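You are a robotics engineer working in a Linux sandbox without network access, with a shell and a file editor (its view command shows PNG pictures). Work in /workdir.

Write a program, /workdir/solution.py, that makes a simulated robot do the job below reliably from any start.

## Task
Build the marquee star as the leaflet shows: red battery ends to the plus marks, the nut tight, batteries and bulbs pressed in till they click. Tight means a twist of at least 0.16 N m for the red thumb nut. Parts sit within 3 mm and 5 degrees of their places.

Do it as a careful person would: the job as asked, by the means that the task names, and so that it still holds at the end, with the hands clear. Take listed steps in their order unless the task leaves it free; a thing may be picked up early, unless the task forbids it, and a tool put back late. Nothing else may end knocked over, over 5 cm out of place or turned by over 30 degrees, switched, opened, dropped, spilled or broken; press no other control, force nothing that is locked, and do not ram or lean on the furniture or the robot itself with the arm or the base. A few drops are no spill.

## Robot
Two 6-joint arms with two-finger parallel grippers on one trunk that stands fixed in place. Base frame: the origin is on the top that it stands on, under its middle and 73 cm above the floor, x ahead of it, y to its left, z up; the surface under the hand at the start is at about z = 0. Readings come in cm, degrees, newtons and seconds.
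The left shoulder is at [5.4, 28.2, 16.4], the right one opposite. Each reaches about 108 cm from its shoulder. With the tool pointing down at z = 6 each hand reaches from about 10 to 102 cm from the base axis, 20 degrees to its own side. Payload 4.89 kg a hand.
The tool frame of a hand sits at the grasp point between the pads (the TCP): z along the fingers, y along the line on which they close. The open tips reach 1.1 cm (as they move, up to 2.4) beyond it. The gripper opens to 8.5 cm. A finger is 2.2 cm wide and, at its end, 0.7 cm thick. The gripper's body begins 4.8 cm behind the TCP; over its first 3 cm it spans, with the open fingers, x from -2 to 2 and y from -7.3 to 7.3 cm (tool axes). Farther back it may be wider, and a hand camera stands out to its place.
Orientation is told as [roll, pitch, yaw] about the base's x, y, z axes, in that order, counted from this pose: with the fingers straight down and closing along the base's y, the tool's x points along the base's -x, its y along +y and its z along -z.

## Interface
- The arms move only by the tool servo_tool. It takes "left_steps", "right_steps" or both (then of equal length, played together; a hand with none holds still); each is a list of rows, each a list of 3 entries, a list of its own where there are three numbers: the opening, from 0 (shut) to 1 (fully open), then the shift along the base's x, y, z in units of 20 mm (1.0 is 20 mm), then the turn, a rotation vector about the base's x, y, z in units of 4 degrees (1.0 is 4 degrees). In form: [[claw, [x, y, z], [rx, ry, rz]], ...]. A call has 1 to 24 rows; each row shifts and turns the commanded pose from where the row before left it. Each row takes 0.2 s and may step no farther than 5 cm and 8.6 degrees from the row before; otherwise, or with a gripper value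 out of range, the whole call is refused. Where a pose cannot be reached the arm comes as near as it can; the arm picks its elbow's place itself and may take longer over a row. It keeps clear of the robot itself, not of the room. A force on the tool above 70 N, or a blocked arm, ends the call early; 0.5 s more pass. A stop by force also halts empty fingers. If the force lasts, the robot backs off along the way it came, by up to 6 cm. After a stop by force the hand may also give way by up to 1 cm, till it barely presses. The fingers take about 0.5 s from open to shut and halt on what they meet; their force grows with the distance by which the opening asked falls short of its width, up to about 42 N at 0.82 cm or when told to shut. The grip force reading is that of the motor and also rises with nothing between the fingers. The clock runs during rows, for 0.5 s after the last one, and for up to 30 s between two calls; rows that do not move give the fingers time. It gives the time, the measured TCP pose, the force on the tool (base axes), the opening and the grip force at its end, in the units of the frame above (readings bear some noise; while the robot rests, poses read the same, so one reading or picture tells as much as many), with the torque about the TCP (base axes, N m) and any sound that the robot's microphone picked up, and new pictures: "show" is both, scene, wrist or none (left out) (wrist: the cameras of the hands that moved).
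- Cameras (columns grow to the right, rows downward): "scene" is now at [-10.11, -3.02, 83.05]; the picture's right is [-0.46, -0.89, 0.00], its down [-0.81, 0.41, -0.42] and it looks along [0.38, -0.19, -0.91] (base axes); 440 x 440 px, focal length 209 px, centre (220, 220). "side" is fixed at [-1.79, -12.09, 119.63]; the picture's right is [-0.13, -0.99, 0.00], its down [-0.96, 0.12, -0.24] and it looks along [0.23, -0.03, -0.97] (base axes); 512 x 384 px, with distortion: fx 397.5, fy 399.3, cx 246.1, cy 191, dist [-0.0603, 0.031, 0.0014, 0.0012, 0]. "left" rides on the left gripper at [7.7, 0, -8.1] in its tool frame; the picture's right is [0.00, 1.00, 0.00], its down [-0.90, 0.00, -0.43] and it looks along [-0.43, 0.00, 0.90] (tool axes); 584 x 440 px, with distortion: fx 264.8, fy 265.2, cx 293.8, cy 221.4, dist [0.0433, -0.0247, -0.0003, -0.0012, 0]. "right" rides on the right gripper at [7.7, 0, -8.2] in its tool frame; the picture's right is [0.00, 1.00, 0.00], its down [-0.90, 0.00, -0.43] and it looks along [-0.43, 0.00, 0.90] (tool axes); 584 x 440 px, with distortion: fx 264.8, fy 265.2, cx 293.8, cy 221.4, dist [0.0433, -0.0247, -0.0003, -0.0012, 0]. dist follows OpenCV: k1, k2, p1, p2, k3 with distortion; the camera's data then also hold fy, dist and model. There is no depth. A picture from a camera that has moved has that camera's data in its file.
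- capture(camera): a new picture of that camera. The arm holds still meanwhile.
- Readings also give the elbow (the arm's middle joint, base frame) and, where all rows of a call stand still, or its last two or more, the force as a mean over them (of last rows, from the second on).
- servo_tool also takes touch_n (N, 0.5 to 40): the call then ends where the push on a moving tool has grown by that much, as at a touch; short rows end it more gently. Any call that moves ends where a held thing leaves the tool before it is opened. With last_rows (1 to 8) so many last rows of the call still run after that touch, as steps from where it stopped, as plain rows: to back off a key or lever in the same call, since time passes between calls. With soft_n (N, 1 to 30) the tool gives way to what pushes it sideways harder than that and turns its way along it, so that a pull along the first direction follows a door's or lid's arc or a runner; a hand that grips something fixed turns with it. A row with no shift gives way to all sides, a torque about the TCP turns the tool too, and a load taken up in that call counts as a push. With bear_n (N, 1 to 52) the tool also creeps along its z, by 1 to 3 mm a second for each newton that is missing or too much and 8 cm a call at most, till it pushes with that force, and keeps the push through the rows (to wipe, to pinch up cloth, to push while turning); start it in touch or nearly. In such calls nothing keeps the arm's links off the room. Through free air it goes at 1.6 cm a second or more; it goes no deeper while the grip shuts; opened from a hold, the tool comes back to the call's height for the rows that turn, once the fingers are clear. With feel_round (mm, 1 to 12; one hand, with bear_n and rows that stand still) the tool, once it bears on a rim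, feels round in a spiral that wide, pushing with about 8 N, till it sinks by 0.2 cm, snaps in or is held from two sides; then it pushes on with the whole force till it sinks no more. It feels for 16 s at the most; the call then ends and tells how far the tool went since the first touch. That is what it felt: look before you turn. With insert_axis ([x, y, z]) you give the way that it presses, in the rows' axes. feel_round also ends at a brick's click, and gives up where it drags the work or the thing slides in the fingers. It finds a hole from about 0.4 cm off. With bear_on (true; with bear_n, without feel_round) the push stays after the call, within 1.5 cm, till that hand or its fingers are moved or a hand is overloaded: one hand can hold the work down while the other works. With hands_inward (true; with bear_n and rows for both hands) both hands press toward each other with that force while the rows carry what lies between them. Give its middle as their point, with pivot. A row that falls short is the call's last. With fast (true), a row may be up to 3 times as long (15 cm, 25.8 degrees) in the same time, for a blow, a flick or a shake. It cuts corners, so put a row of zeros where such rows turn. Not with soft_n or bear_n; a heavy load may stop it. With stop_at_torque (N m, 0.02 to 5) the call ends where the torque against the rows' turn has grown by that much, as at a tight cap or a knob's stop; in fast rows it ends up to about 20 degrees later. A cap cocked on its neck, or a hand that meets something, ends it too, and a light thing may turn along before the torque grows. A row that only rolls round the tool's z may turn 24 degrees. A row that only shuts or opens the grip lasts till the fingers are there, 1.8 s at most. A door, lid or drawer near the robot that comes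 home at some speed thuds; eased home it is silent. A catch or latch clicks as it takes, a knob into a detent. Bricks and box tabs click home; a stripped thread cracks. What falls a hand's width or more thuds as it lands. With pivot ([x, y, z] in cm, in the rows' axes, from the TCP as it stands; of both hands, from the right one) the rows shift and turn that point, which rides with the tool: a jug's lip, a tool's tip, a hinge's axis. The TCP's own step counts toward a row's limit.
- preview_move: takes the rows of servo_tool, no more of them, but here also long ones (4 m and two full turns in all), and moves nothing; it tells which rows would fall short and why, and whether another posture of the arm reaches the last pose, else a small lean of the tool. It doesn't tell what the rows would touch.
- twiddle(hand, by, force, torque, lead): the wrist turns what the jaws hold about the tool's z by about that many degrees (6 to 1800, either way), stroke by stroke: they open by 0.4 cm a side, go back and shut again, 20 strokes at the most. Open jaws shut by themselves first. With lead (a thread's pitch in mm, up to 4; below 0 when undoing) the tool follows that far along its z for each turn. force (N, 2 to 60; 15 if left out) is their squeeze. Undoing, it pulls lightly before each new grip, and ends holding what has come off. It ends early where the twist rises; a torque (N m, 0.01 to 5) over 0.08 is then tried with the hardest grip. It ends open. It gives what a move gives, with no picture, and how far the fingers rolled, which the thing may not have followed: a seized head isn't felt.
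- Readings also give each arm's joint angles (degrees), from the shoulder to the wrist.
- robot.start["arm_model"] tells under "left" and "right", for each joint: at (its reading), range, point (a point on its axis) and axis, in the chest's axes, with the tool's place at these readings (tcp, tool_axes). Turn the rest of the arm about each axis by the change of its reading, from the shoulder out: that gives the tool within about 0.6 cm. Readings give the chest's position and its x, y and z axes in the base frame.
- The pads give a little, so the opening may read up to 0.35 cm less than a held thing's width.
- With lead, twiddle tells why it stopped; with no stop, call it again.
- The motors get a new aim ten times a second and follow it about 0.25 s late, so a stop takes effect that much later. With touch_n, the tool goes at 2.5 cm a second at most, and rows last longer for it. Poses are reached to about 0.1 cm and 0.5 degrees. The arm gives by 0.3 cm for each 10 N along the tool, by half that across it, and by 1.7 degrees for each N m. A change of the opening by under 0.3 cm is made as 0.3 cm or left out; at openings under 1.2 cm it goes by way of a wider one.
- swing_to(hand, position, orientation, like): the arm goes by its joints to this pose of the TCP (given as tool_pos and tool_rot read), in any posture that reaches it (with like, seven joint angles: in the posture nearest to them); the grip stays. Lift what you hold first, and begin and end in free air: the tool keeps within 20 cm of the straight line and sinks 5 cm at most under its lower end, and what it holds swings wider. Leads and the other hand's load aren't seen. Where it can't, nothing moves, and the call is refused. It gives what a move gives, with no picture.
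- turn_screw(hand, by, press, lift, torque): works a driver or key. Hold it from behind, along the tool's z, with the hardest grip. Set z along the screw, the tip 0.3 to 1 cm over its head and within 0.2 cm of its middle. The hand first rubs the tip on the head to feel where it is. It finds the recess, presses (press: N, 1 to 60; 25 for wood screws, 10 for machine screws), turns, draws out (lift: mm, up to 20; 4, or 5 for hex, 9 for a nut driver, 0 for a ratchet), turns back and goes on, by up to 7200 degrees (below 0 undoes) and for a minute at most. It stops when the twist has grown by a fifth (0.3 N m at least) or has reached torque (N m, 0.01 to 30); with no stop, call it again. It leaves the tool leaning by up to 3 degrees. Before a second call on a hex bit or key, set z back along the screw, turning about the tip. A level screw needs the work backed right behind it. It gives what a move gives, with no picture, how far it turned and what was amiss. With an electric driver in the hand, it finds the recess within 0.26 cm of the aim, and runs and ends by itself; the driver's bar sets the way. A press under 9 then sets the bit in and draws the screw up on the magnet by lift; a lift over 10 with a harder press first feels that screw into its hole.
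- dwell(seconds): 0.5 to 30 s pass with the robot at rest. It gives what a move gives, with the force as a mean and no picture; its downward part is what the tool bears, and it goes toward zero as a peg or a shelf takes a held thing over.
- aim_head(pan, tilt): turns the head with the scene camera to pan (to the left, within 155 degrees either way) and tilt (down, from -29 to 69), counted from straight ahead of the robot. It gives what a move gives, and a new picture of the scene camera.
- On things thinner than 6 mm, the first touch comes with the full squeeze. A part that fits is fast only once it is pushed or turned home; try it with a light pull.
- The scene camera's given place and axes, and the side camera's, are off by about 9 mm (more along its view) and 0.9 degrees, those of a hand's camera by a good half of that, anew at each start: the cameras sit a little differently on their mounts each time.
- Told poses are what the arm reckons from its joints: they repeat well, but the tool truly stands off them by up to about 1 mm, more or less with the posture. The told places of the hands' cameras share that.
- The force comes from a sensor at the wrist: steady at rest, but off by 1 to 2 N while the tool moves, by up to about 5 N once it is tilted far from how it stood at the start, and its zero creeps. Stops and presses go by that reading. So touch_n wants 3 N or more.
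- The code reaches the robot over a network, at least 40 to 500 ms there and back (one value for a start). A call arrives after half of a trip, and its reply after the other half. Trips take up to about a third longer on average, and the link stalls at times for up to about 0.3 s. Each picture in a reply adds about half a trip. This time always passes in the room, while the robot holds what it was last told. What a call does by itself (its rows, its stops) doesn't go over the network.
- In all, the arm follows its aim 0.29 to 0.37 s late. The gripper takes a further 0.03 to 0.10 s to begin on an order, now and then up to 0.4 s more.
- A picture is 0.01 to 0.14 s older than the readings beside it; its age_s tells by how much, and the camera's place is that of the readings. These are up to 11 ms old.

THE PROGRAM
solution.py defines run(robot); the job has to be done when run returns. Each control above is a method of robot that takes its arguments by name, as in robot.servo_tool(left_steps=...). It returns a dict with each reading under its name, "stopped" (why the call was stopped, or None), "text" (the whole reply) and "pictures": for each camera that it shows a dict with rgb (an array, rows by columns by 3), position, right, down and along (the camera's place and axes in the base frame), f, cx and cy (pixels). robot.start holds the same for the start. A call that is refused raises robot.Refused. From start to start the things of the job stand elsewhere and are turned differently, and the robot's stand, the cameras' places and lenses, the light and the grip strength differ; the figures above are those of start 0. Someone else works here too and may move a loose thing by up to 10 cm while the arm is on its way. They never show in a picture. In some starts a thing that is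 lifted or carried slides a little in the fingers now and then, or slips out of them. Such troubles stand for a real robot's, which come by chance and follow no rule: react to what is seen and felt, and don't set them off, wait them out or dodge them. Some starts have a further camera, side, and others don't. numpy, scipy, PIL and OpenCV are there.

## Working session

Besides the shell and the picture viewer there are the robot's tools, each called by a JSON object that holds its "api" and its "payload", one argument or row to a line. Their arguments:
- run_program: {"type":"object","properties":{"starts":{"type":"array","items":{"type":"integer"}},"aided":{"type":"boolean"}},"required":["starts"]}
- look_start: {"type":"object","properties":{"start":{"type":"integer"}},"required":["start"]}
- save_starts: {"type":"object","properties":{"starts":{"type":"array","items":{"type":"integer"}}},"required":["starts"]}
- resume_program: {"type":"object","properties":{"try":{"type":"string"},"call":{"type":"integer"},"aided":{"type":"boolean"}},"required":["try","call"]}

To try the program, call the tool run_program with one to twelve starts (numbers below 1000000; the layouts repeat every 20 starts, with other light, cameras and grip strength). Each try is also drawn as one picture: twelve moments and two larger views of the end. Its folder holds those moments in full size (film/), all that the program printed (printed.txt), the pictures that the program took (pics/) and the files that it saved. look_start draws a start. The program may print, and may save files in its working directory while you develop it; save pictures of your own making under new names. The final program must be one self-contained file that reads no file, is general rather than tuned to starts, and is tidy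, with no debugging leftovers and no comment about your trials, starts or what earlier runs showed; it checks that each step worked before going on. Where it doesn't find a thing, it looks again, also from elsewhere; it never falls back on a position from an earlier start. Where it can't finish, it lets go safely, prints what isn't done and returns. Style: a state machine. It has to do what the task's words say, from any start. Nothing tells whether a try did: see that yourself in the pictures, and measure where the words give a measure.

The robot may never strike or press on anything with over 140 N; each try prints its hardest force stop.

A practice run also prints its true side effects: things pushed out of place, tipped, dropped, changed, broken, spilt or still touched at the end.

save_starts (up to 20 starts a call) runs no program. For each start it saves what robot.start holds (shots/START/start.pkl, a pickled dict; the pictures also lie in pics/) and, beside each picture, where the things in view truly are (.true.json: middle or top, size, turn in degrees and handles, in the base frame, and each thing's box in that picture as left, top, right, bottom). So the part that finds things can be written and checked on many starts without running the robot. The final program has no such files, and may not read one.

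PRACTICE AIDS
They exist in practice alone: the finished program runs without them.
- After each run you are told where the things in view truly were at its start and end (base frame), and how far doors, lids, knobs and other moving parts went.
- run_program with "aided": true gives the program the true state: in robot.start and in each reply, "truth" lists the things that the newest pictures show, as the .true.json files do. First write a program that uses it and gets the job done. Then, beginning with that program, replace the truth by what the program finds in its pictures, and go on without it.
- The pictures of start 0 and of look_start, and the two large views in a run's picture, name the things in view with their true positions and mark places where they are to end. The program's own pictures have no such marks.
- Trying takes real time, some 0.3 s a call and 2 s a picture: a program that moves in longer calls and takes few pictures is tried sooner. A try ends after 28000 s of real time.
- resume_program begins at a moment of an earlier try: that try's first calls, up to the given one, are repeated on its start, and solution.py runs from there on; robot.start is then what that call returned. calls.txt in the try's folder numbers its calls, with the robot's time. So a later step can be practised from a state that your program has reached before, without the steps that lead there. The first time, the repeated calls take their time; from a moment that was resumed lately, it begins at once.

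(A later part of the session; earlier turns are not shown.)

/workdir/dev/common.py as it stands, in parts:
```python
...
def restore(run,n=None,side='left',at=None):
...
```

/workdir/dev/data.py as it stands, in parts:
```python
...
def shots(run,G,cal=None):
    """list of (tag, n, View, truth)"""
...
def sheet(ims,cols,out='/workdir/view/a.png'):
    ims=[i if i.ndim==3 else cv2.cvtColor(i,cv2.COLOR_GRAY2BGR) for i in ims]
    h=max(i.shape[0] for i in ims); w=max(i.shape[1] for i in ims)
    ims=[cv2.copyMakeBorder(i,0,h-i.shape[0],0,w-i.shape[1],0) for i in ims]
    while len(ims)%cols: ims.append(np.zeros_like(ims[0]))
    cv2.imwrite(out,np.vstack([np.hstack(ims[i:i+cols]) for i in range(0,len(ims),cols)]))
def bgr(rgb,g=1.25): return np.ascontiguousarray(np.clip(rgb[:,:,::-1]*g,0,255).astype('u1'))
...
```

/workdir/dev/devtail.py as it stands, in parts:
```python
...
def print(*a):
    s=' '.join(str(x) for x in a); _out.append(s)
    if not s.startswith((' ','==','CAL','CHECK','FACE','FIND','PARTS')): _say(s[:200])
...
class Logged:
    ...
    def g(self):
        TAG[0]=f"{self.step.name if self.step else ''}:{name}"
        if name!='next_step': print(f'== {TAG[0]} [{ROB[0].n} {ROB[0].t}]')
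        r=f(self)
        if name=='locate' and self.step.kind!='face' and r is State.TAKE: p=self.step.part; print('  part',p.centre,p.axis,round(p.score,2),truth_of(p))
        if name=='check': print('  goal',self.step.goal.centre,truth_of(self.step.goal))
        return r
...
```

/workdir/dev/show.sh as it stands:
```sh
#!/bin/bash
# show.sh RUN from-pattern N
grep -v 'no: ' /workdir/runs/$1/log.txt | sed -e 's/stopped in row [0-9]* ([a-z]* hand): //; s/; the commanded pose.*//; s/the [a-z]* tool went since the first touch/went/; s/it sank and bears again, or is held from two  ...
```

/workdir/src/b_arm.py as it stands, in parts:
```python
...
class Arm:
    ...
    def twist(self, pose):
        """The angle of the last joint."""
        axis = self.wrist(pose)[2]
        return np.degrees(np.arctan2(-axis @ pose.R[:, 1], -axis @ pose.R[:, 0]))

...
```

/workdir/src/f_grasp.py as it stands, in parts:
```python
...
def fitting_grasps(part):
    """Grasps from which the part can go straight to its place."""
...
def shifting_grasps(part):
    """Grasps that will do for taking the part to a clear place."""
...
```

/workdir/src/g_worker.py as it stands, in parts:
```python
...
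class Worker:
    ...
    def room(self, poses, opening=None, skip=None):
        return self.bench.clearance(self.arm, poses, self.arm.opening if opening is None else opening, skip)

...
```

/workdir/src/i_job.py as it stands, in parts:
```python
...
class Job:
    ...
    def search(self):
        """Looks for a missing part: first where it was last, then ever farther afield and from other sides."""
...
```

```bash
cd /workdir && for r in 014_start0 014_start1 014_start5 014_start9 013_start13; do echo $r; grep -v 'no: ' runs/$r/log.txt | awk '/^== /{on=($0~/bulb.*:fit/)} on' | sed -e 's/stopped in row [0-9]* ([a-z]* hand): //; s/; the commanded pose.*//; s/the [a-z]* tool went since the first touch/went/; s/it sank and bears again, or is held from two sides/sank|held/' -e "s/{'touch_n': [0-9.]*}/feel/; s/{'bear_n': 8, 'feel_round': 4}/round/" | python -c "
import sys,re
cur=''
for l in sys.stdin:
    if l.startswith('=='): print(cur) if cur else 0; cur=l.split()[1][0]+l.split()[3][0]
    elif 'inhand' in l: m=re.search(r'moved (\[.*?\]) (\S+)',l); cur+=' <%s>'%m.group(2)
    elif ' feel ' in l or ' round ' in l:
        m=re.search(r'(feel|round) \[.*?, .*?, (.*?)\] F (\[.*?\])',l); cur+=' %s%s%s%s'%(m.group(1)[0],m.group(2),m.group(3).replace(' ','') if 'touch' in l or 'went' in l else '','!' if 'snap' in l else '')
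    elif not l.startswith(' '): cur+=' X'
print(cur)" | cut -c1-170; done
```

```text
014_start0
r1 <7.3> <0.3> f8.56[2.2,2.6,-2.1] r7.05[2.5,1.4,-1.6] f7.05
r2 <13.9> <2.5> f8.83[1.5,1.7,0.2] r7.8[-0.2,4.3,3.8] f7.64[0.7,1.7,-0.6] r7.03[1.4,1.7,-1.2] f7.02
r2 <16.4> <7.7> <0.9> f8.57[1.8,1.1,-0.2] r7.51[1.9,1.4,-0.5] f7.51[1.5,1.7,-1.0] r7.0[-2.8,3.0,5.9] f6.99[0.8,0.8,-1.2]
r3 <6.8> <10.8> <0.4> f8.51[0.9,1.8,-1.1] r8.15[5.3,3.7,6.0] f8.12[2.0,1.4,-0.4] r6.91[2.0,-2.9,5.9] f6.91
r3 <15.0> <27.1> <8.1> <13.0> X
r3 <9.2> <0.9> f8.5[1.2,0.7,-1.3] r8.28[3.3,4.7,4.5] f8.29[0.9,2.1,-1.0] r8.01[5.2,1.3,5.5] f7.99[1.3,1.5,-1.1] r7.71[4.6,3.7,5.5] X
r3 <12.4> <31.3> <18.2> <11.3> X
r3 <10.9> <2.7> f8.41[1.7,2.1,-1.6] r7.03[1.8,1.6,-0.7] f7.04[2.0,1.0,-1.2] r6.45[3.0,0.8,-0.6] f6.48
r4 <21.0> <33.3> <8.5> <8.2> X
r4 <14.5> <7.4> <8.3> <9.2> X
r4 <9.0> <0.3> f8.75[2.7,2.0,-1.4] r7.45[2.5,1.9,-0.9] f7.45[2.0,1.4,-1.4] r6.74[1.0,-0.7,4.2] f6.74
r5 <7.9> <1.1> f8.53[1.4,1.0,-1.5] r8.25[0.1,3.0,5.1] f8.26[1.5,0.9,-1.0] r7.03[1.8,1.8,-0.8] f7.02[2.0,1.5,-1.3] r6.37[1.3,-10.7,5.3] X
r5 <0.1> f8.84[1.8,1.0,-1.3] r6.95[1.9,1.5,-0.6] f6.94
g1 <1.3> f7.97[2.9,1.5,-2.4] r6.76[3.1,3.5,-0.5] f6.76
g2 <20.3> <5.8> f8.77[2.4,1.9,1.2] r7.47[3.3,2.7,2.6] f7.33[2.3,0.0,-0.1]
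g2 <0.0> f9.13[3.0,0.6,-0.9] r7.2[2.0,1.1,-0.2] f7.2[2.3,0.9,-0.6] r7.19[-0.8,1.9,4.5] f7.2[0.7,2.5,-0.8] r7.09[5.3,-0.5,6.7] X
g2 <4.7> f8.43[2.1,2.1,-0.4] r8.28[5.5,-4.6,6.3] f8.32[3.1,-0.7,0.5] r8.15[5.4,-0.4,4.9] f8.16[3.2,0.7,0.2] r7.25[-2.5,-1.1,6.8] X
g2 <0.0> f7.93[0.9,-0.2,-1.6] r6.65[1.9,1.0,-0.1] f6.66
g3 <1.2> f6.73
g4 <0.9> f7.96[2.2,-0.7,-2.8] r6.73[1.4,0.4,-1.8] f6.72
g5 <82.8> X
g5 <74.7> X
g5 <0.5> f8.01[2.4,0.1,-1.9] r6.67[3.6,1.0,-0.5] f6.68
014_start1
r1 <1.9> f6.74[0.1,-0.1,1.6]
r2 <12.2> <11.2> <0.3> f8.47[0.5,-0.4,0.5] r8.29[4.0,-2.3,7.3] f8.33[1.5,-0.7,1.2] r7.79[-1.8,-4.7,7.5] f7.81[0.8,-0.6,1.2] r6.27[-4.1,-6.1,9.3] X
r2 <9.9> <0.1> f8.4[0.2,-0.1,2.0] r7.08[0.0,-0.1,1.6] f7.04[-0.4,-0.5,0.2] r6.44[-0.5,-1.5,2.0] f6.48
r3 <9.5> <8.5> <10.3> <10.1> X
r3 <17.4> <0.5> f8.23[-0.1,-0.5,1.2] r7.83[4.3,-2.9,8.5] f7.85[0.8,-1.2,1.9] r7.32[0.4,-0.7,1.9] f7.32[-0.2,-1.5,0.9] r6.32[-0.5,-5.4,8.0] X
r3 <9.8> <0.6> f8.44[0.2,-0.2,1.9] r7.14[0.5,-0.3,1.7] f7.16[0.4,-0.5,2.1] r6.44[-2.6,1.6,8.3] f6.49[-0.2,-0.1,1.4]
r4 <4.7> f8.57[0.4,-0.5,1.3] r6.66[-1.2,-0.8,1.9] f6.65
r5 <0.7> f8.0[-0.3,-1.0,0.5] r6.72[-2.3,0.5,1.5] f6.7
g1 <0.0> f8.56[0.2,-0.8,0.8] r6.72[0.3,-1.4,1.1] f6.71
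g2 <0.0> f7.97[0.2,-1.2,0.1] r6.73[-9.0,-5.6,8.8] f6.75[-1.0,-1.0,2.0]
g2 <0.0> f9.46[0.6,-3.5,-0.8] r8.7[-0.2,1.2,1.2] f8.72[-0.5,-0.1,0.2] r8.51[-1.4,4.0,5.7] f8.56[-0.7,0.4,1.7] r8.46[0.8,0.3,6.4] X
014_start5
r1 <0.2> f8.12[1.5,-1.8,0.6] r6.75[-3.5,-0.5,8.6] f6.75
r2 <13.6> <5.8> f8.21[1.7,-2.0,3.9] r6.92[2.2,-2.4,5.1] f6.97
r3 <12.6> <12.5> <13.0> <13.6> X
r3 <9.8> <0.0> f8.41[1.1,-1.9,2.8] r7.09[1.4,-1.6,3.2] f7.09[1.9,-1.6,2.8] r6.44[5.7,-7.4,8.5] f6.47[2.4,-2.1,2.8]
r4 <3.1> f7.95[3.6,-2.3,1.8] r6.66[0.8,-1.5,3.2] f6.66
r5 <0.9> f7.71[1.5,-1.2,1.6] r6.51[0.4,-1.9,3.0] f6.5
g1 <13.4> <73.6> X
g1 <0.0> f6.6
g2 <0.0> f6.66
g3 <0.0> f6.58
g4 <1.6> f8.32[0.4,-0.6,-0.3] r6.59[2.0,-1.4,1.4] f6.6
g5 <0.0> f7.9[1.6,-1.0,1.9] r6.52[0.4,-1.0,3.2] f6.61
014_start9
r1 <2.2> f8.09[-0.5,-0.5,0.2] r6.74[-0.3,-0.7,2.1] f6.74[-0.1,-0.7,1.7]
r2 <3.4> f8.61[-0.5,0.4,1.3] r6.73[1.3,0.2,2.9] f6.7
r3 <9.8> <9.5> <12.3> <5.4> X
r3 <14.5> <1.3> f8.45[-0.5,1.9,4.2] r8.22[0.0,0.9,9.0] f8.23[0.3,0.3,2.8] r7.42[-0.4,-0.3,2.8] f7.42[0.1,-0.1,1.8] r6.55[-6.3,-3.9,8.9] X
r3 <12.0> <2.1> f8.59[0.0,0.3,3.0] r7.4[0.1,-0.5,2.2] f7.33[-0.1,-0.6,0.5] r6.67[1.2,-0.8,1.7] f6.68
r4 <9.8> <0.1> f8.48[0.2,-0.6,1.5] r7.3[-0.2,0.1,1.0] f7.26[0.0,-0.6,0.6] r6.57[-0.5,-0.8,2.7] f6.57
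r5 <11.1> <0.0> f8.69[0.0,0.4,1.9] r8.43[2.9,3.4,8.1] f8.43[1.1,0.4,2.8] r7.4[-0.5,3.8,5.9] f7.25[-0.4,0.6,1.0] r6.5[0.0,0.7,1.7] X
r5 <7.4> <1.8> f8.56[-0.1,0.8,2.8] r7.27[0.2,0.1,2.6] f7.27[0.1,0.1,2.5] r6.58[0.0,-0.6,3.4] f6.59
g1 <3.0> f7.82[0.0,-0.5,-0.3] r6.6[-0.5,1.7,2.0] f6.79
g2 <0.0> f7.92[1.0,-1.1,0.4] r6.68[0.4,1.0,2.5] f6.68
g3 <0.0> f8.01[0.1,0.4,0.7] r6.68[-1.5,0.1,10.4] f6.68
g4 <16.4> <0.0> f8.82[0.2,0.5,2.8] r7.7[2.6,1.7,5.9] f7.66
g4 <1.5> f7.83[0.8,-0.4,0.5] r6.58[-0.7,-0.5,3.1] f6.59
g5 <1.1> f6.66[0.1,-0.2,1.8]
013_start13
r1 <3.7> f7.88[1.8,-0.1,-1.8] r6.65[2.3,-1.5,0.3] f6.65[1.7,-0.2,-0.1]
r2 <1.6> f7.89[2.0,0.9,-2.4] r6.7[3.3,0.6,-1.1] f6.69
r3 <5.0> X
```

```bash
cd /workdir && dev/show.sh 014_start9 'first battery:locate' 48 150; grep -c 'no: ' runs/014_start9/log.txt; grep 'no: ' runs/014_start9/log.txt | head -12 | cut -c1-150
```

```text
== first battery:locate [30 67.8]
  part [18.42 23.63  0.62] [0.63 0.78 0.  ] 0.69 true [18.5, 23.6, 0.7] err [-0.08  0.03 -0.08] tilt 46 yaw 51.0 z [-0.3, 1.7]
== first battery:take [39 83.2]
    [57 101.2] feel [17.96, 23.14, 2.65] F [-0.1, -0.1, 0.4] w 2.82 
    [58 102.7] grip [17.96, 23.14, 2.66] F [0.4, -0.4, 0.4] w 1.41 
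== first battery:lay_aside [59 105.2]
    [63 122.2] feel [47.36, 32.67, 3.26] F [-0.4, 0.1, 0.7] w 1.41 
    [64 123.7] feel [47.35, 32.65, 2.73] F [-0.3, -0.2, 0.9] w 1.41 
    [65 125.1] grip [47.35, 32.65, 2.73] F [-0.3, -0.2, 1.1] w 2.24 
== first battery:locate [66 127.4]
  part [48.04 32.48  0.64] [ 0.77 -0.64  0.  ] 0.67 true [48.1, 32.5, 0.7] err [-0.06 -0.02 -0.06] tilt 79 yaw -39.0 z [-0.1, 1.5]
== first battery:take [70 138.3]
    [74 147.3] feel [47.98, 32.68, 2.46] F [-0.3, -0.3, 0.0] w 2.94 
    [75 148.8] grip [47.98, 32.68, 2.47] F [-0.1, -0.5, 0.0] w 1.34 
== first battery:lay_aside [76 151.2]
    [79 159.9] feel [47.93, 32.12, 3.1] F [0.2, -0.4, 0.0] w 1.34 
    [80 161.4] feel [47.94, 32.12, 2.58] F [-0.4, -0.3, -0.4] w 1.34 
    [81 162.8] grip [47.93, 32.12, 2.58] F [0.1, -0.6, 0.0] w 2.11 
== first battery:locate [82 165.1]
  part [48.05 32.    0.75] [ 0.77 -0.64  0.03] 0.66 true [48.1, 32.0, 0.7] err [-0.05 -0.    0.05] tilt 79 yaw -40.0 z [-0.1, 1.5]
== first battery:take [85 170.2]
    [89 179.2] feel [49.63, 30.79, 2.71] F [-0.3, -0.1, -0.1] w 2.72 
    [90 180.7] grip [49.63, 30.79, 2.73] F [0.3, -0.4, 0.2] w 1.34 
== first battery:fit [91 183.2]
  inhand [94] [ 1.54 -0.03  2.42] [-0.98 -0.   -0.2 ] moved [-0.13 -0.03 -0.01] 0.5 s 0.54 lean,yaw 12.0 -90.0 true [31.2, -22.0, 9.0] err [-0.12  0.0
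  TRACK 7 [ 0.03 -0.    0.04] 0.21 [ 0.03 -0.    0.  ] 0.04
    [96 199.7] feel [31.16, -23.87, 5.19] F [0.1, -1.3, -0.7] w 1.34 touch
    [97 201.2] grip [31.18, -23.76, 5.19] F [-0.2, -0.7, 0.0] w 1.76 
== first battery:secure [98 203.7]
    [101 212.1] feel [31.17, -21.86, 5.73] F [-0.5, -0.5, 0.0] w 0.0 touch
    [102 214.0] {'bear_n': 12} [31.17, -21.83, 5.17] F [-1.9, 2.5, 7.5] w 0.0 heard: snap
== first battery:check [103 216.2]
  TRACK 20 [0.13 0.07 0.01] 0.37 [0.16 0.06 0.  ] 0.05
CHECK first battery [-2.1   0.06  2.24] [-0.03 -1.    0.07] 0.66579354
  goal [ 31.22 -21.84   2.11] true [31.3, -22.0, 2.1] err [-0.08  0.16  0.01] tilt 79 yaw -91.0 z [1.3, 2.9]
== next [106]
== second battery:locate [106 221.2]
  part [ 18.78 -12.96   0.66] [-0.06  1.    0.  ] 0.72 true [18.8, -12.9, 0.7] err [-0.02 -0.06 -0.04] tilt 0 yaw 93.0 z [0.0, 1.4]
== second battery:take [109 227.7]
second battery: the fingers cannot get at the battery
== second battery:recover [109 227.7]
    [110 229.8] grip [19.09, -20.35, 10.31] F [0.1, -0.3, -0.3] w 0.8 
CAL right 5 [-0.14  0.09  0.87  0.08 -0.16 -0.1 ] Frame(origin=array([ 33.44, -22.02,  -0.01]), yaw=np.float64(0.06937396070274768)) 0.081707903691564
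== second battery:locate [125 270.2]
  part [ 18.91 -13.04   0.64] [-0.05  1.    0.05] 0.69 true [18.8, -12.9, 0.7] err [ 0.11 -0.14 -0.06] tilt 0 yaw 93.0 z [0.0, 1.4]
== second battery:take [128 277.7]
second battery: the fingers cannot get at the battery
== second battery:recover [128 277.7]
    [129 279.8] grip [25.9, -11.44, 10.11] F [0.0, 0.3, 0.4] w 4.77 
27
    [13] no: left hand would fall short: row 8 (row 8: joint 3 at its end (1 is at the shoulder); short by 0.5 cm and 1.0 d
    [31] no: left hand would fall short: row 11, 12, 14 (row 11: the arm would meet the robot's body; short by 1.6 cm and 7
    [32] no: left hand would fall short: row 19, 20, 21, 22 (row 19: the arm would meet the robot's body; short by 4.9 cm a
    [33] no: left hand would fall short: row 10 (row 10: the arm would meet the robot's body; short by 0.6 cm and 0.0 degre
    [34] no: left hand would fall short: row 18 (row 18: the arm would meet the robot's body; short by 0.6 cm and 0.0 degre
    [35] no: left hand would fall short: row 12, 13, 14, 15, 16, 18 (row 12: the arm would meet the robot's body; short by 
    [36] no: left hand would fall short: row 19, 20, 21, 22, 23, 24 (row 19: the arm would meet the robot's body; short by 
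    [40] no: left hand would fall short: row 15, 16 (row 15: the arm would meet the robot's body; short by 0.6 cm and 0.0 d
    [41] no: left hand would fall short: row 22, 23 (row 22: the arm would meet the robot's body; short by 0.5 cm and 0.0 d
    [42] no: left hand would fall short: row 22, 23 (row 22: the arm would meet the robot's body; short by 0.6 cm and 0.0 d
    [43] no: left hand would fall short: row 23, 24 (row 23: the arm would meet the robot's body; short by 0.5 cm and 0.0 d
    [44] no: left hand would fall short: row 15, 16 (row 15: the arm would meet the robot's body; short by 0.9 cm and 0.0 d
```

```bash
cd /workdir && for r in 014_start0 014_start1 014_start2 014_start4 014_start5 014_start9; do echo "--- $r"; grep -v '^ \|^==\|^CHECK\|^FACE\|^FIND\|^PARTS\|^CAL' runs/$r/log.txt | grep -v 'cannot go in as\|did not go down' | cut -c1-120 | uniq -c | head -14; done
```

```text
--- 014_start0
      1 red bulb 2: the red bulb does not stand as it should for pressing
      1 red bulb 3: the red bulb does not stand as it should for pressing
      1 red bulb 4: the left arm was stopped on its way
      1 gold bulb 2: the gold bulb does not stand as it should for pressing
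      1 gold bulb 5: the left arm was stopped on its way
      1 The star is built.
--- 014_start1
      1 gold bulb 2: the gold bulb is not seen in its place
      7 gold bulb 2: the fingers met something above the gold bulb
      1 Not done: gold bulb 2, gold bulb 3, gold bulb 4, gold bulb 5
--- 014_start2
      1 rosette: the fingers did not close on the rosette as expected
      1 rosette: the rosette is not seen in its place
      1 rosette: no rosette was found
      1 Not done: rosette, thumb nut, red bulb 1, red bulb 2, red bulb 3, red bulb 4, red bulb 5, gold bulb 1, gold bulb 2, gold
--- 014_start4
      7 red bulb 1: the fingers met something above the red bulb
      1 Not done: red bulb 1, red bulb 2, red bulb 3, red bulb 4, red bulb 5, gold bulb 1, gold bulb 2, gold bulb 3, gold bulb 4
--- 014_start5
      1 The star is built.
--- 014_start9
      3 second battery: the fingers cannot get at the battery
      1 gold bulb 4: the gold bulb does not stand as it should for pressing
      1 The star is built.
```

```bash
cd /workdir && dev/show.sh 014_start9 'second battery:locate .129\|second battery:locate .13' 28 150 | grep -v '^    \['; dev/show.sh 014_start0 'red bulb 4: the left arm was stopped' 0; grep -B5 'arm was stopped on its way' runs/014_start0/log.txt | cut -c1-260; cat > dev/t23.py <<'E'
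from common import *
w,step=restore('014_start9',109)
for p in w.bench.loose: print(p.kind,p.centre,p.axis)
print(w.bench.tray)
p=[p for p in w.bench.loose if p.kind=='battery'][0]
print([round(w.room([g.pose],g.width+.4,p)[0],2) for g in fitting_grasps(p)],[round(w.arm.twist(g.pose)) for g in fitting_grasps(p)])
print(sorted([round(w.room([g.pose],g.width+.4,p)[0],2) for g in shifting_grasps(p)])[::-1][:30])
V,_=shots('014_start9',G); vs=[v for v in V if 106<v.n<=109]
sheet([bgr(v.rgb) for v in vs],2)
E
python dev/t23.py
```

```text
== second battery:locate [136 299.6]
  part [ 18.75 -12.98   0.68] [-0.06  1.    0.  ] 0.72 true [18.8, -12.9, 0.7] err [-0.05 -0.08 -0.02] tilt 0 yaw 93.0 z [0.0, 1.4]
== second battery:take [139 305.8]
second battery: the fingers cannot get at the battery
== second battery:recover [139 305.8]
  TRACK 10 [ 0.18 -0.05  0.01] 0.41 [ 0.36 -0.01 -0.02] 0.06
== second battery:locate [147 327.3]
  part [ 18.91 -13.05   0.67] [-0.05  1.    0.06] 0.68 true [18.8, -12.9, 0.7] err [ 0.11 -0.15 -0.03] tilt 0 yaw 93.0 z [0.0, 1.4]
== second battery:take [150 333.8]
== second battery:lay_aside [156 348.0]
== second battery:locate [163 367.8]
  part [48.4  32.22  0.66] [ 0.77 -0.64  0.04] 0.62 true [48.4, 32.2, 0.7] err [ 0.    0.02 -0.04] tilt 11 yaw -39.0 z [-0.1, 1.5]
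== second battery:take [166 373.0]
== second battery:fit [172 385.7]
  inhand [175] [1.61 0.07 2.55] [-0.98 -0.   -0.18] moved [-0.05  0.07  0.12] 1.4 s 0.58 lean,yaw 12.0 -90.0 true [35.5, -21.9, 9.1] err [ 0.04 -0.06 
  TRACK 9 [ 0.   -0.01 -0.01] 0.54 [ 0.36 -0.02 -0.02] 0.05
== second battery:secure [180 407.6]
red bulb 4: the left arm was stopped on its way
  TRACK 3 [-0.03  0.04 -0.03] 0.04 [0.1  0.2  0.02] -0.26
red bulb 4: the red bulb cannot go in as it is held
== red bulb 4:recover [633 1700.5]
== red bulb 4:lay_aside [634 1702.5]
    [636 1706.5] servo_t [40.28, 1.13, 13.01] F [2.2, 0.1, -0.9] w 0.0 heard: thud | stopped in row 14 (left hand): the held thing left the tool; the commanded pose is now the measured one
red bulb 4: the left arm was stopped on its way
--
  TRACK 1 [-0.   -0.03 -0.01] 0.03 [0.26 0.09 0.02] 0.28
gold bulb 5: the gold bulb cannot go in as it is held
== gold bulb 5:recover [1060 2760.1]
== gold bulb 5:lay_aside [1061 2762.2]
    [1063 2768.2] servo_t [39.72, 19.94, 9.67] F [1.5, -0.5, -0.2] w 0.0 stopped in row 24 (left hand): the held thing left the tool; the commanded pose is now the measured one
gold bulb 5: the left arm was stopped on its way
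battery [ 18.73 -12.91   0.82] [-0.03  1.    0.05]
gold bulb [35.06 24.48  1.16] [ 0.26 -0.94  0.21]
gold bulb [48.39  8.82  2.06] [ 0.98 -0.03  0.2 ]
gold bulb [49.44 22.88  1.17] [0.97 0.1  0.21]
gold bulb [43.69 22.38  1.2 ] [0.81 0.57 0.14]
gold bulb [27.19  2.13  2.11] [ 0.92 -0.33  0.2 ]
red bulb [31.2  24.13  1.3 ] [-0.32  0.92  0.21]
red bulb [39.75 27.33  1.24] [ 0.95 -0.23  0.21]
nut [39.62  1.45  1.65] [-0.02  0.08  1.  ]
red bulb [45.65 14.38  2.13] [ 0.93 -0.3   0.21]
red bulb [40.61 22.39  1.33] [ 0.15 -0.95  0.26]
red bulb [46.19 -0.04  2.13] [ 0.8  -0.55  0.22]
rosette [25.93 10.49  1.42] [-0.03  0.    1.  ]
keeper [25.14 15.49  1.74] [ 1. -0. -0.]
Frame(origin=array([ 33.09, -22.  ,   0.01]), yaw=np.float64(-0.014757504624469675))
[np.float64(-1.57), np.float64(-2.35), np.float64(-1.57), np.float64(-2.35)] [152, 159, -28, -21]
[np.float64(0.3), np.float64(0.3), np.float64(0.16), np.float64(0.16), np.float64(0.02), np.float64(0.02), np.float64(-0.13), np.float64(-0.13), np.float64(-0.27), np.float64(-0.27), np.float64(-0.41), np.float64(-0.41), np.float64(-0.55), np.float64(-0.55), np.float64(-0.56), np.float64(-0.56), np.float64(-0.65), np.float64(-0.65), np.float64(-0.7), np.float64(-0.7), np.float64(-0.75), np.float64(-0.75), np.float64(-0.84), np.float64(-0.84), np.float64(-0.85), np.float64(-0.85), np.float64(-0.99), np.float64(-0.99), np.float64(-1.14), np.float64(-1.14)]
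```

View /workdir/view/a.png

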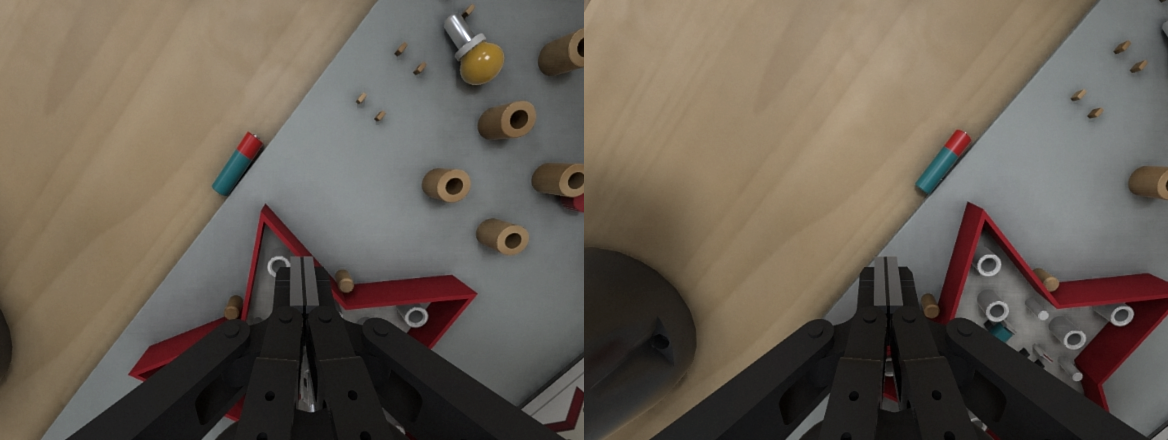

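```bash
cd /workdir && cat > dev/t24.py <<'E'
import pickle,glob,numpy as np,collections
for run in sorted(glob.glob('runs/01[234]_*')):
    try: log=pickle.load(open(run+'/log.pkl','rb'))
    except Exception: continue
    out=collections.defaultdict(list); first=None
    for n,tag,name,kw,r in log:
        if tag.endswith(':secure') and name=='servo_tool':
            side='left' if 'left_steps' in kw else 'right'; z=r[side+'_tool_pos'][2]-2.41
            if 'touch_n' in kw: first=z
            if 'snap' in r['text'] or 'click' in r['text']: out['bat' if 'batt' in tag else 'bulb'].append(f"{first:.2f}>{z:.2f}@{kw.get('bear_n')}")
        if name=='twiddle': out['nut'].append(f"{r['left_tool_pos'][2]:.2f}")
    print(run[5:],*[f"\n  {k} {' '.join(v)}" for k,v in out.items()])
E
python dev/t24.py; python - <<'E'
import json,glob
f=glob.glob('/workdir/shots/9/pics/*scene.true.json') or glob.glob('/workdir/shots/*/pics/*.true.json')
j=json.load(open(f[0])); j=j if isinstance(j,list) else j.get('things',j)
for t in j:
    if any(k in t['name'] for k in('batt','nut','ros')): print({k:v for k,v in t.items() if k in('name','size')})
E
```

```text
012_start13 
  bat 3.25>2.74@15 3.30>2.74@15
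012_start2 
  bat 3.26>2.77@15 3.31>2.78@15
012_start6 
  bat 3.47>2.79@52 3.33>2.77@15
013_start13 
  nut 9.05 8.92 8.95 8.95 
  bulb 6.44>6.28@33 6.44>6.33@26
014_start0 
  bat 3.30>2.81@12 3.29>2.77@12 
  nut 9.15 8.82 8.68 
  bulb 6.49>6.34@27 6.50>6.37@27 6.50>6.36@27 6.49>6.35@21 6.48>6.37@21 6.49>6.35@27 6.50>6.34@21 6.49>6.37@27 6.47>6.34@21 6.47>6.36@27
014_start1 
  bat 3.39>2.74@19 3.30>2.88@12 
  nut 8.84 8.63 8.59 
  bulb 6.45>6.30@27 6.45>6.30@21 6.47>6.30@33 6.46>6.32@27 6.45>6.33@27 6.45>6.28@21 6.43>6.27@27
014_start2 
  bat 3.24>2.75@12 3.32>2.78@19
014_start4 
  bat 3.30>2.79@12 3.29>2.78@12 
  nut 8.99 8.66 8.61
014_start5 
  bat 3.18>2.71@12 3.21>2.70@12 
  nut 8.98 8.67 8.58 
  bulb 6.41>6.22@33 6.39>6.24@33 6.39>6.25@27 6.40>6.25@33 6.38>6.23@21 6.38>6.24@21 6.38>6.22@27 6.40>6.26@21 6.40>6.26@21 6.42>6.25@27
014_start9 
  bat 3.32>2.76@12 3.24>2.77@12 
  nut 9.22 9.04 8.99 
  bulb 6.46>6.35@21 6.46>6.35@21 6.47>6.33@27 6.48>6.32@33 6.47>6.34@21 6.47>6.33@27 6.47>6.30@27 6.46>6.33@21 6.47>6.33@21 6.46>6.32@33
{'name': 'battery keeper', 'size': [1.8, 5.8, 0.4]}
{'name': 'glitter rosette', 'size': [4.2, 4.2, 0.9]}
{'name': 'teal battery', 'size': [5.0, 1.4, 1.4]}
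{'name': 'teal battery', 'size': [5.0, 1.4, 1.4]}
{'name': 'red thumb nut', 'size': [2.5, 2.5, 1.3]}
```

```bash
cd /workdir && grep -h 'CHECK \(keeper\|rosette\|thumb\|face\)' runs/01[234]_*/log.txt | sort | cut -c1-110; for r in runs/014_*; do awk '/^== /{on=($0~/(keeper|rosette|nut|face):fit/); if(on) printf "\n%s ", $2} on && /touch_n|feel_round/{match($0,/\} \[[^]]*\]/); s=substr($0,RSTART,RLENGTH); n=split(s,a," "); printf "%s%s%s ", ($0~/feel_round/?"r":"f"), a[n], ($0~/touch *$|touch \||: touch/?"T":"")}' $r/log.txt | tr '\n' '|'; echo; done
```

```text
CHECK face [ 0.06 -0.03  3.75] [ 0.28 -0.14 -0.18]
CHECK face [ 0.15 -0.4   3.72] [0.22 0.18 0.89]
CHECK face [-0.01 -0.02  3.76] [ 0.07 -0.13  0.18]
CHECK face [-0.02  0.    3.76] [0.22 0.04 0.03]
CHECK face [-0.04  0.02  3.75] [ 0.19 -0.    0.04]
CHECK face [0.01 0.02 3.77] [ 0.   -0.03  0.5 ]
CHECK face [0.05 0.23 3.77] [0.13 0.   0.05]
CHECK keeper [ 0.   -0.    2.88] [ 1.    0.02 -0.02] 0.5169237
CHECK keeper [ 0.02 -0.02  2.93] [ 1.    0.01 -0.01] 0.50266016
CHECK keeper [ 0.03 -0.07  2.97] [1.   0.02 0.02] 0.496203
CHECK keeper [ 0.05 -0.02  2.94] [1.   0.01 0.08] 0.49566284
CHECK keeper [-0.   -0.06  2.91] [1.   0.03 0.01] 0.508491
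CHECK keeper [-0.   -0.06  3.07] [ 1.    0.03 -0.07] 0.5705012
CHECK keeper [0.02 0.   2.9 ] [1.   0.02 0.04] 0.50038093
CHECK keeper [0.02 0.04 3.14] [ 1.   -0.03 -0.03] 0.522393
CHECK keeper [0.04 0.04 3.02] [0.99 0.03 0.12] 0.5432205
CHECK rosette [ 0.02 -0.11  5.31] [-0.05  0.06  1.  ] 0.5622625
CHECK rosette [ 0.11 -0.08  5.92] [ 0.07 -0.44  0.9 ] 0.36561543
CHECK rosette [ 0.18 -0.17  5.5 ] [ 0.07 -0.14  0.99] 0.5395739
CHECK rosette [-0.01 -0.08  5.13] [-0.09  0.02  1.  ] 0.37552255
CHECK rosette [-0.03 -0.02  5.37] [-0.12  0.15  0.98] 0.56332964
CHECK rosette [-0.05 -0.06  5.55] [-0.09 -0.18  0.98] 0.5655074
CHECK rosette [0.03 0.   5.42] [-0.15  0.1   0.98] 0.42542505
CHECK rosette [0.09 0.06 5.41] [ 0.04 -0.05  1.  ] 0.5180243
CHECK thumb nut [ 0.05 -0.04  6.66] [-0.04  0.05  1.  ] 0.6774795
CHECK thumb nut [ 0.05 -0.11  6.72] [-0.06  0.08  0.99] 0.669915
CHECK thumb nut [ 0.07 -0.03  6.7 ] [ 0.01 -0.05  1.  ] 0.70412016
CHECK thumb nut [ 0.07 -0.06  6.7 ] [-0.06  0.11  0.99] 0.64517164
CHECK thumb nut [-0.02  0.    6.81] [-0.05  0.13  0.99] 0.5588973
CHECK thumb nut [-0.02 -0.08  6.71] [0.02 0.07 1.  ] 0.6655576
|keeper:fit f5.12] |star f6.88]T r6.2] f6.2] |rosette:fit f9.48]T r7.46] f7.46] |thumb f9.54]T r9.11] f9.11] 
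|keeper:fit f5.47]T r4.89] f4.9]T |star f6.84]T r6.19] f6.19] |rosette:fit f7.43] |thumb f9.86]T r9.29] f9.29] 
|keeper:fit f5.37]T r4.87] f4.97] |star f6.77]T r6.04] f6.04]T |rosette:fit f9.45]T r7.43] f7.44] 
|keeper:fit f5.06]T |star f6.21]T |rosette:fit f7.57] |thumb f9.73]T r9.29] f9.29] 
|keeper:fit f5.81]T r5.14] f5.33] |star f6.76]T r6.14] f6.14] |rosette:fit f9.22]T r7.33] f7.42] |thumb f9.76]T r9.31] f9.31] 
|keeper:fit f5.05] |star f9.96]T r6.25] f6.25]T |rosette:fit f7.48]T |thumb f9.92]T r9.45] f9.45] 
```

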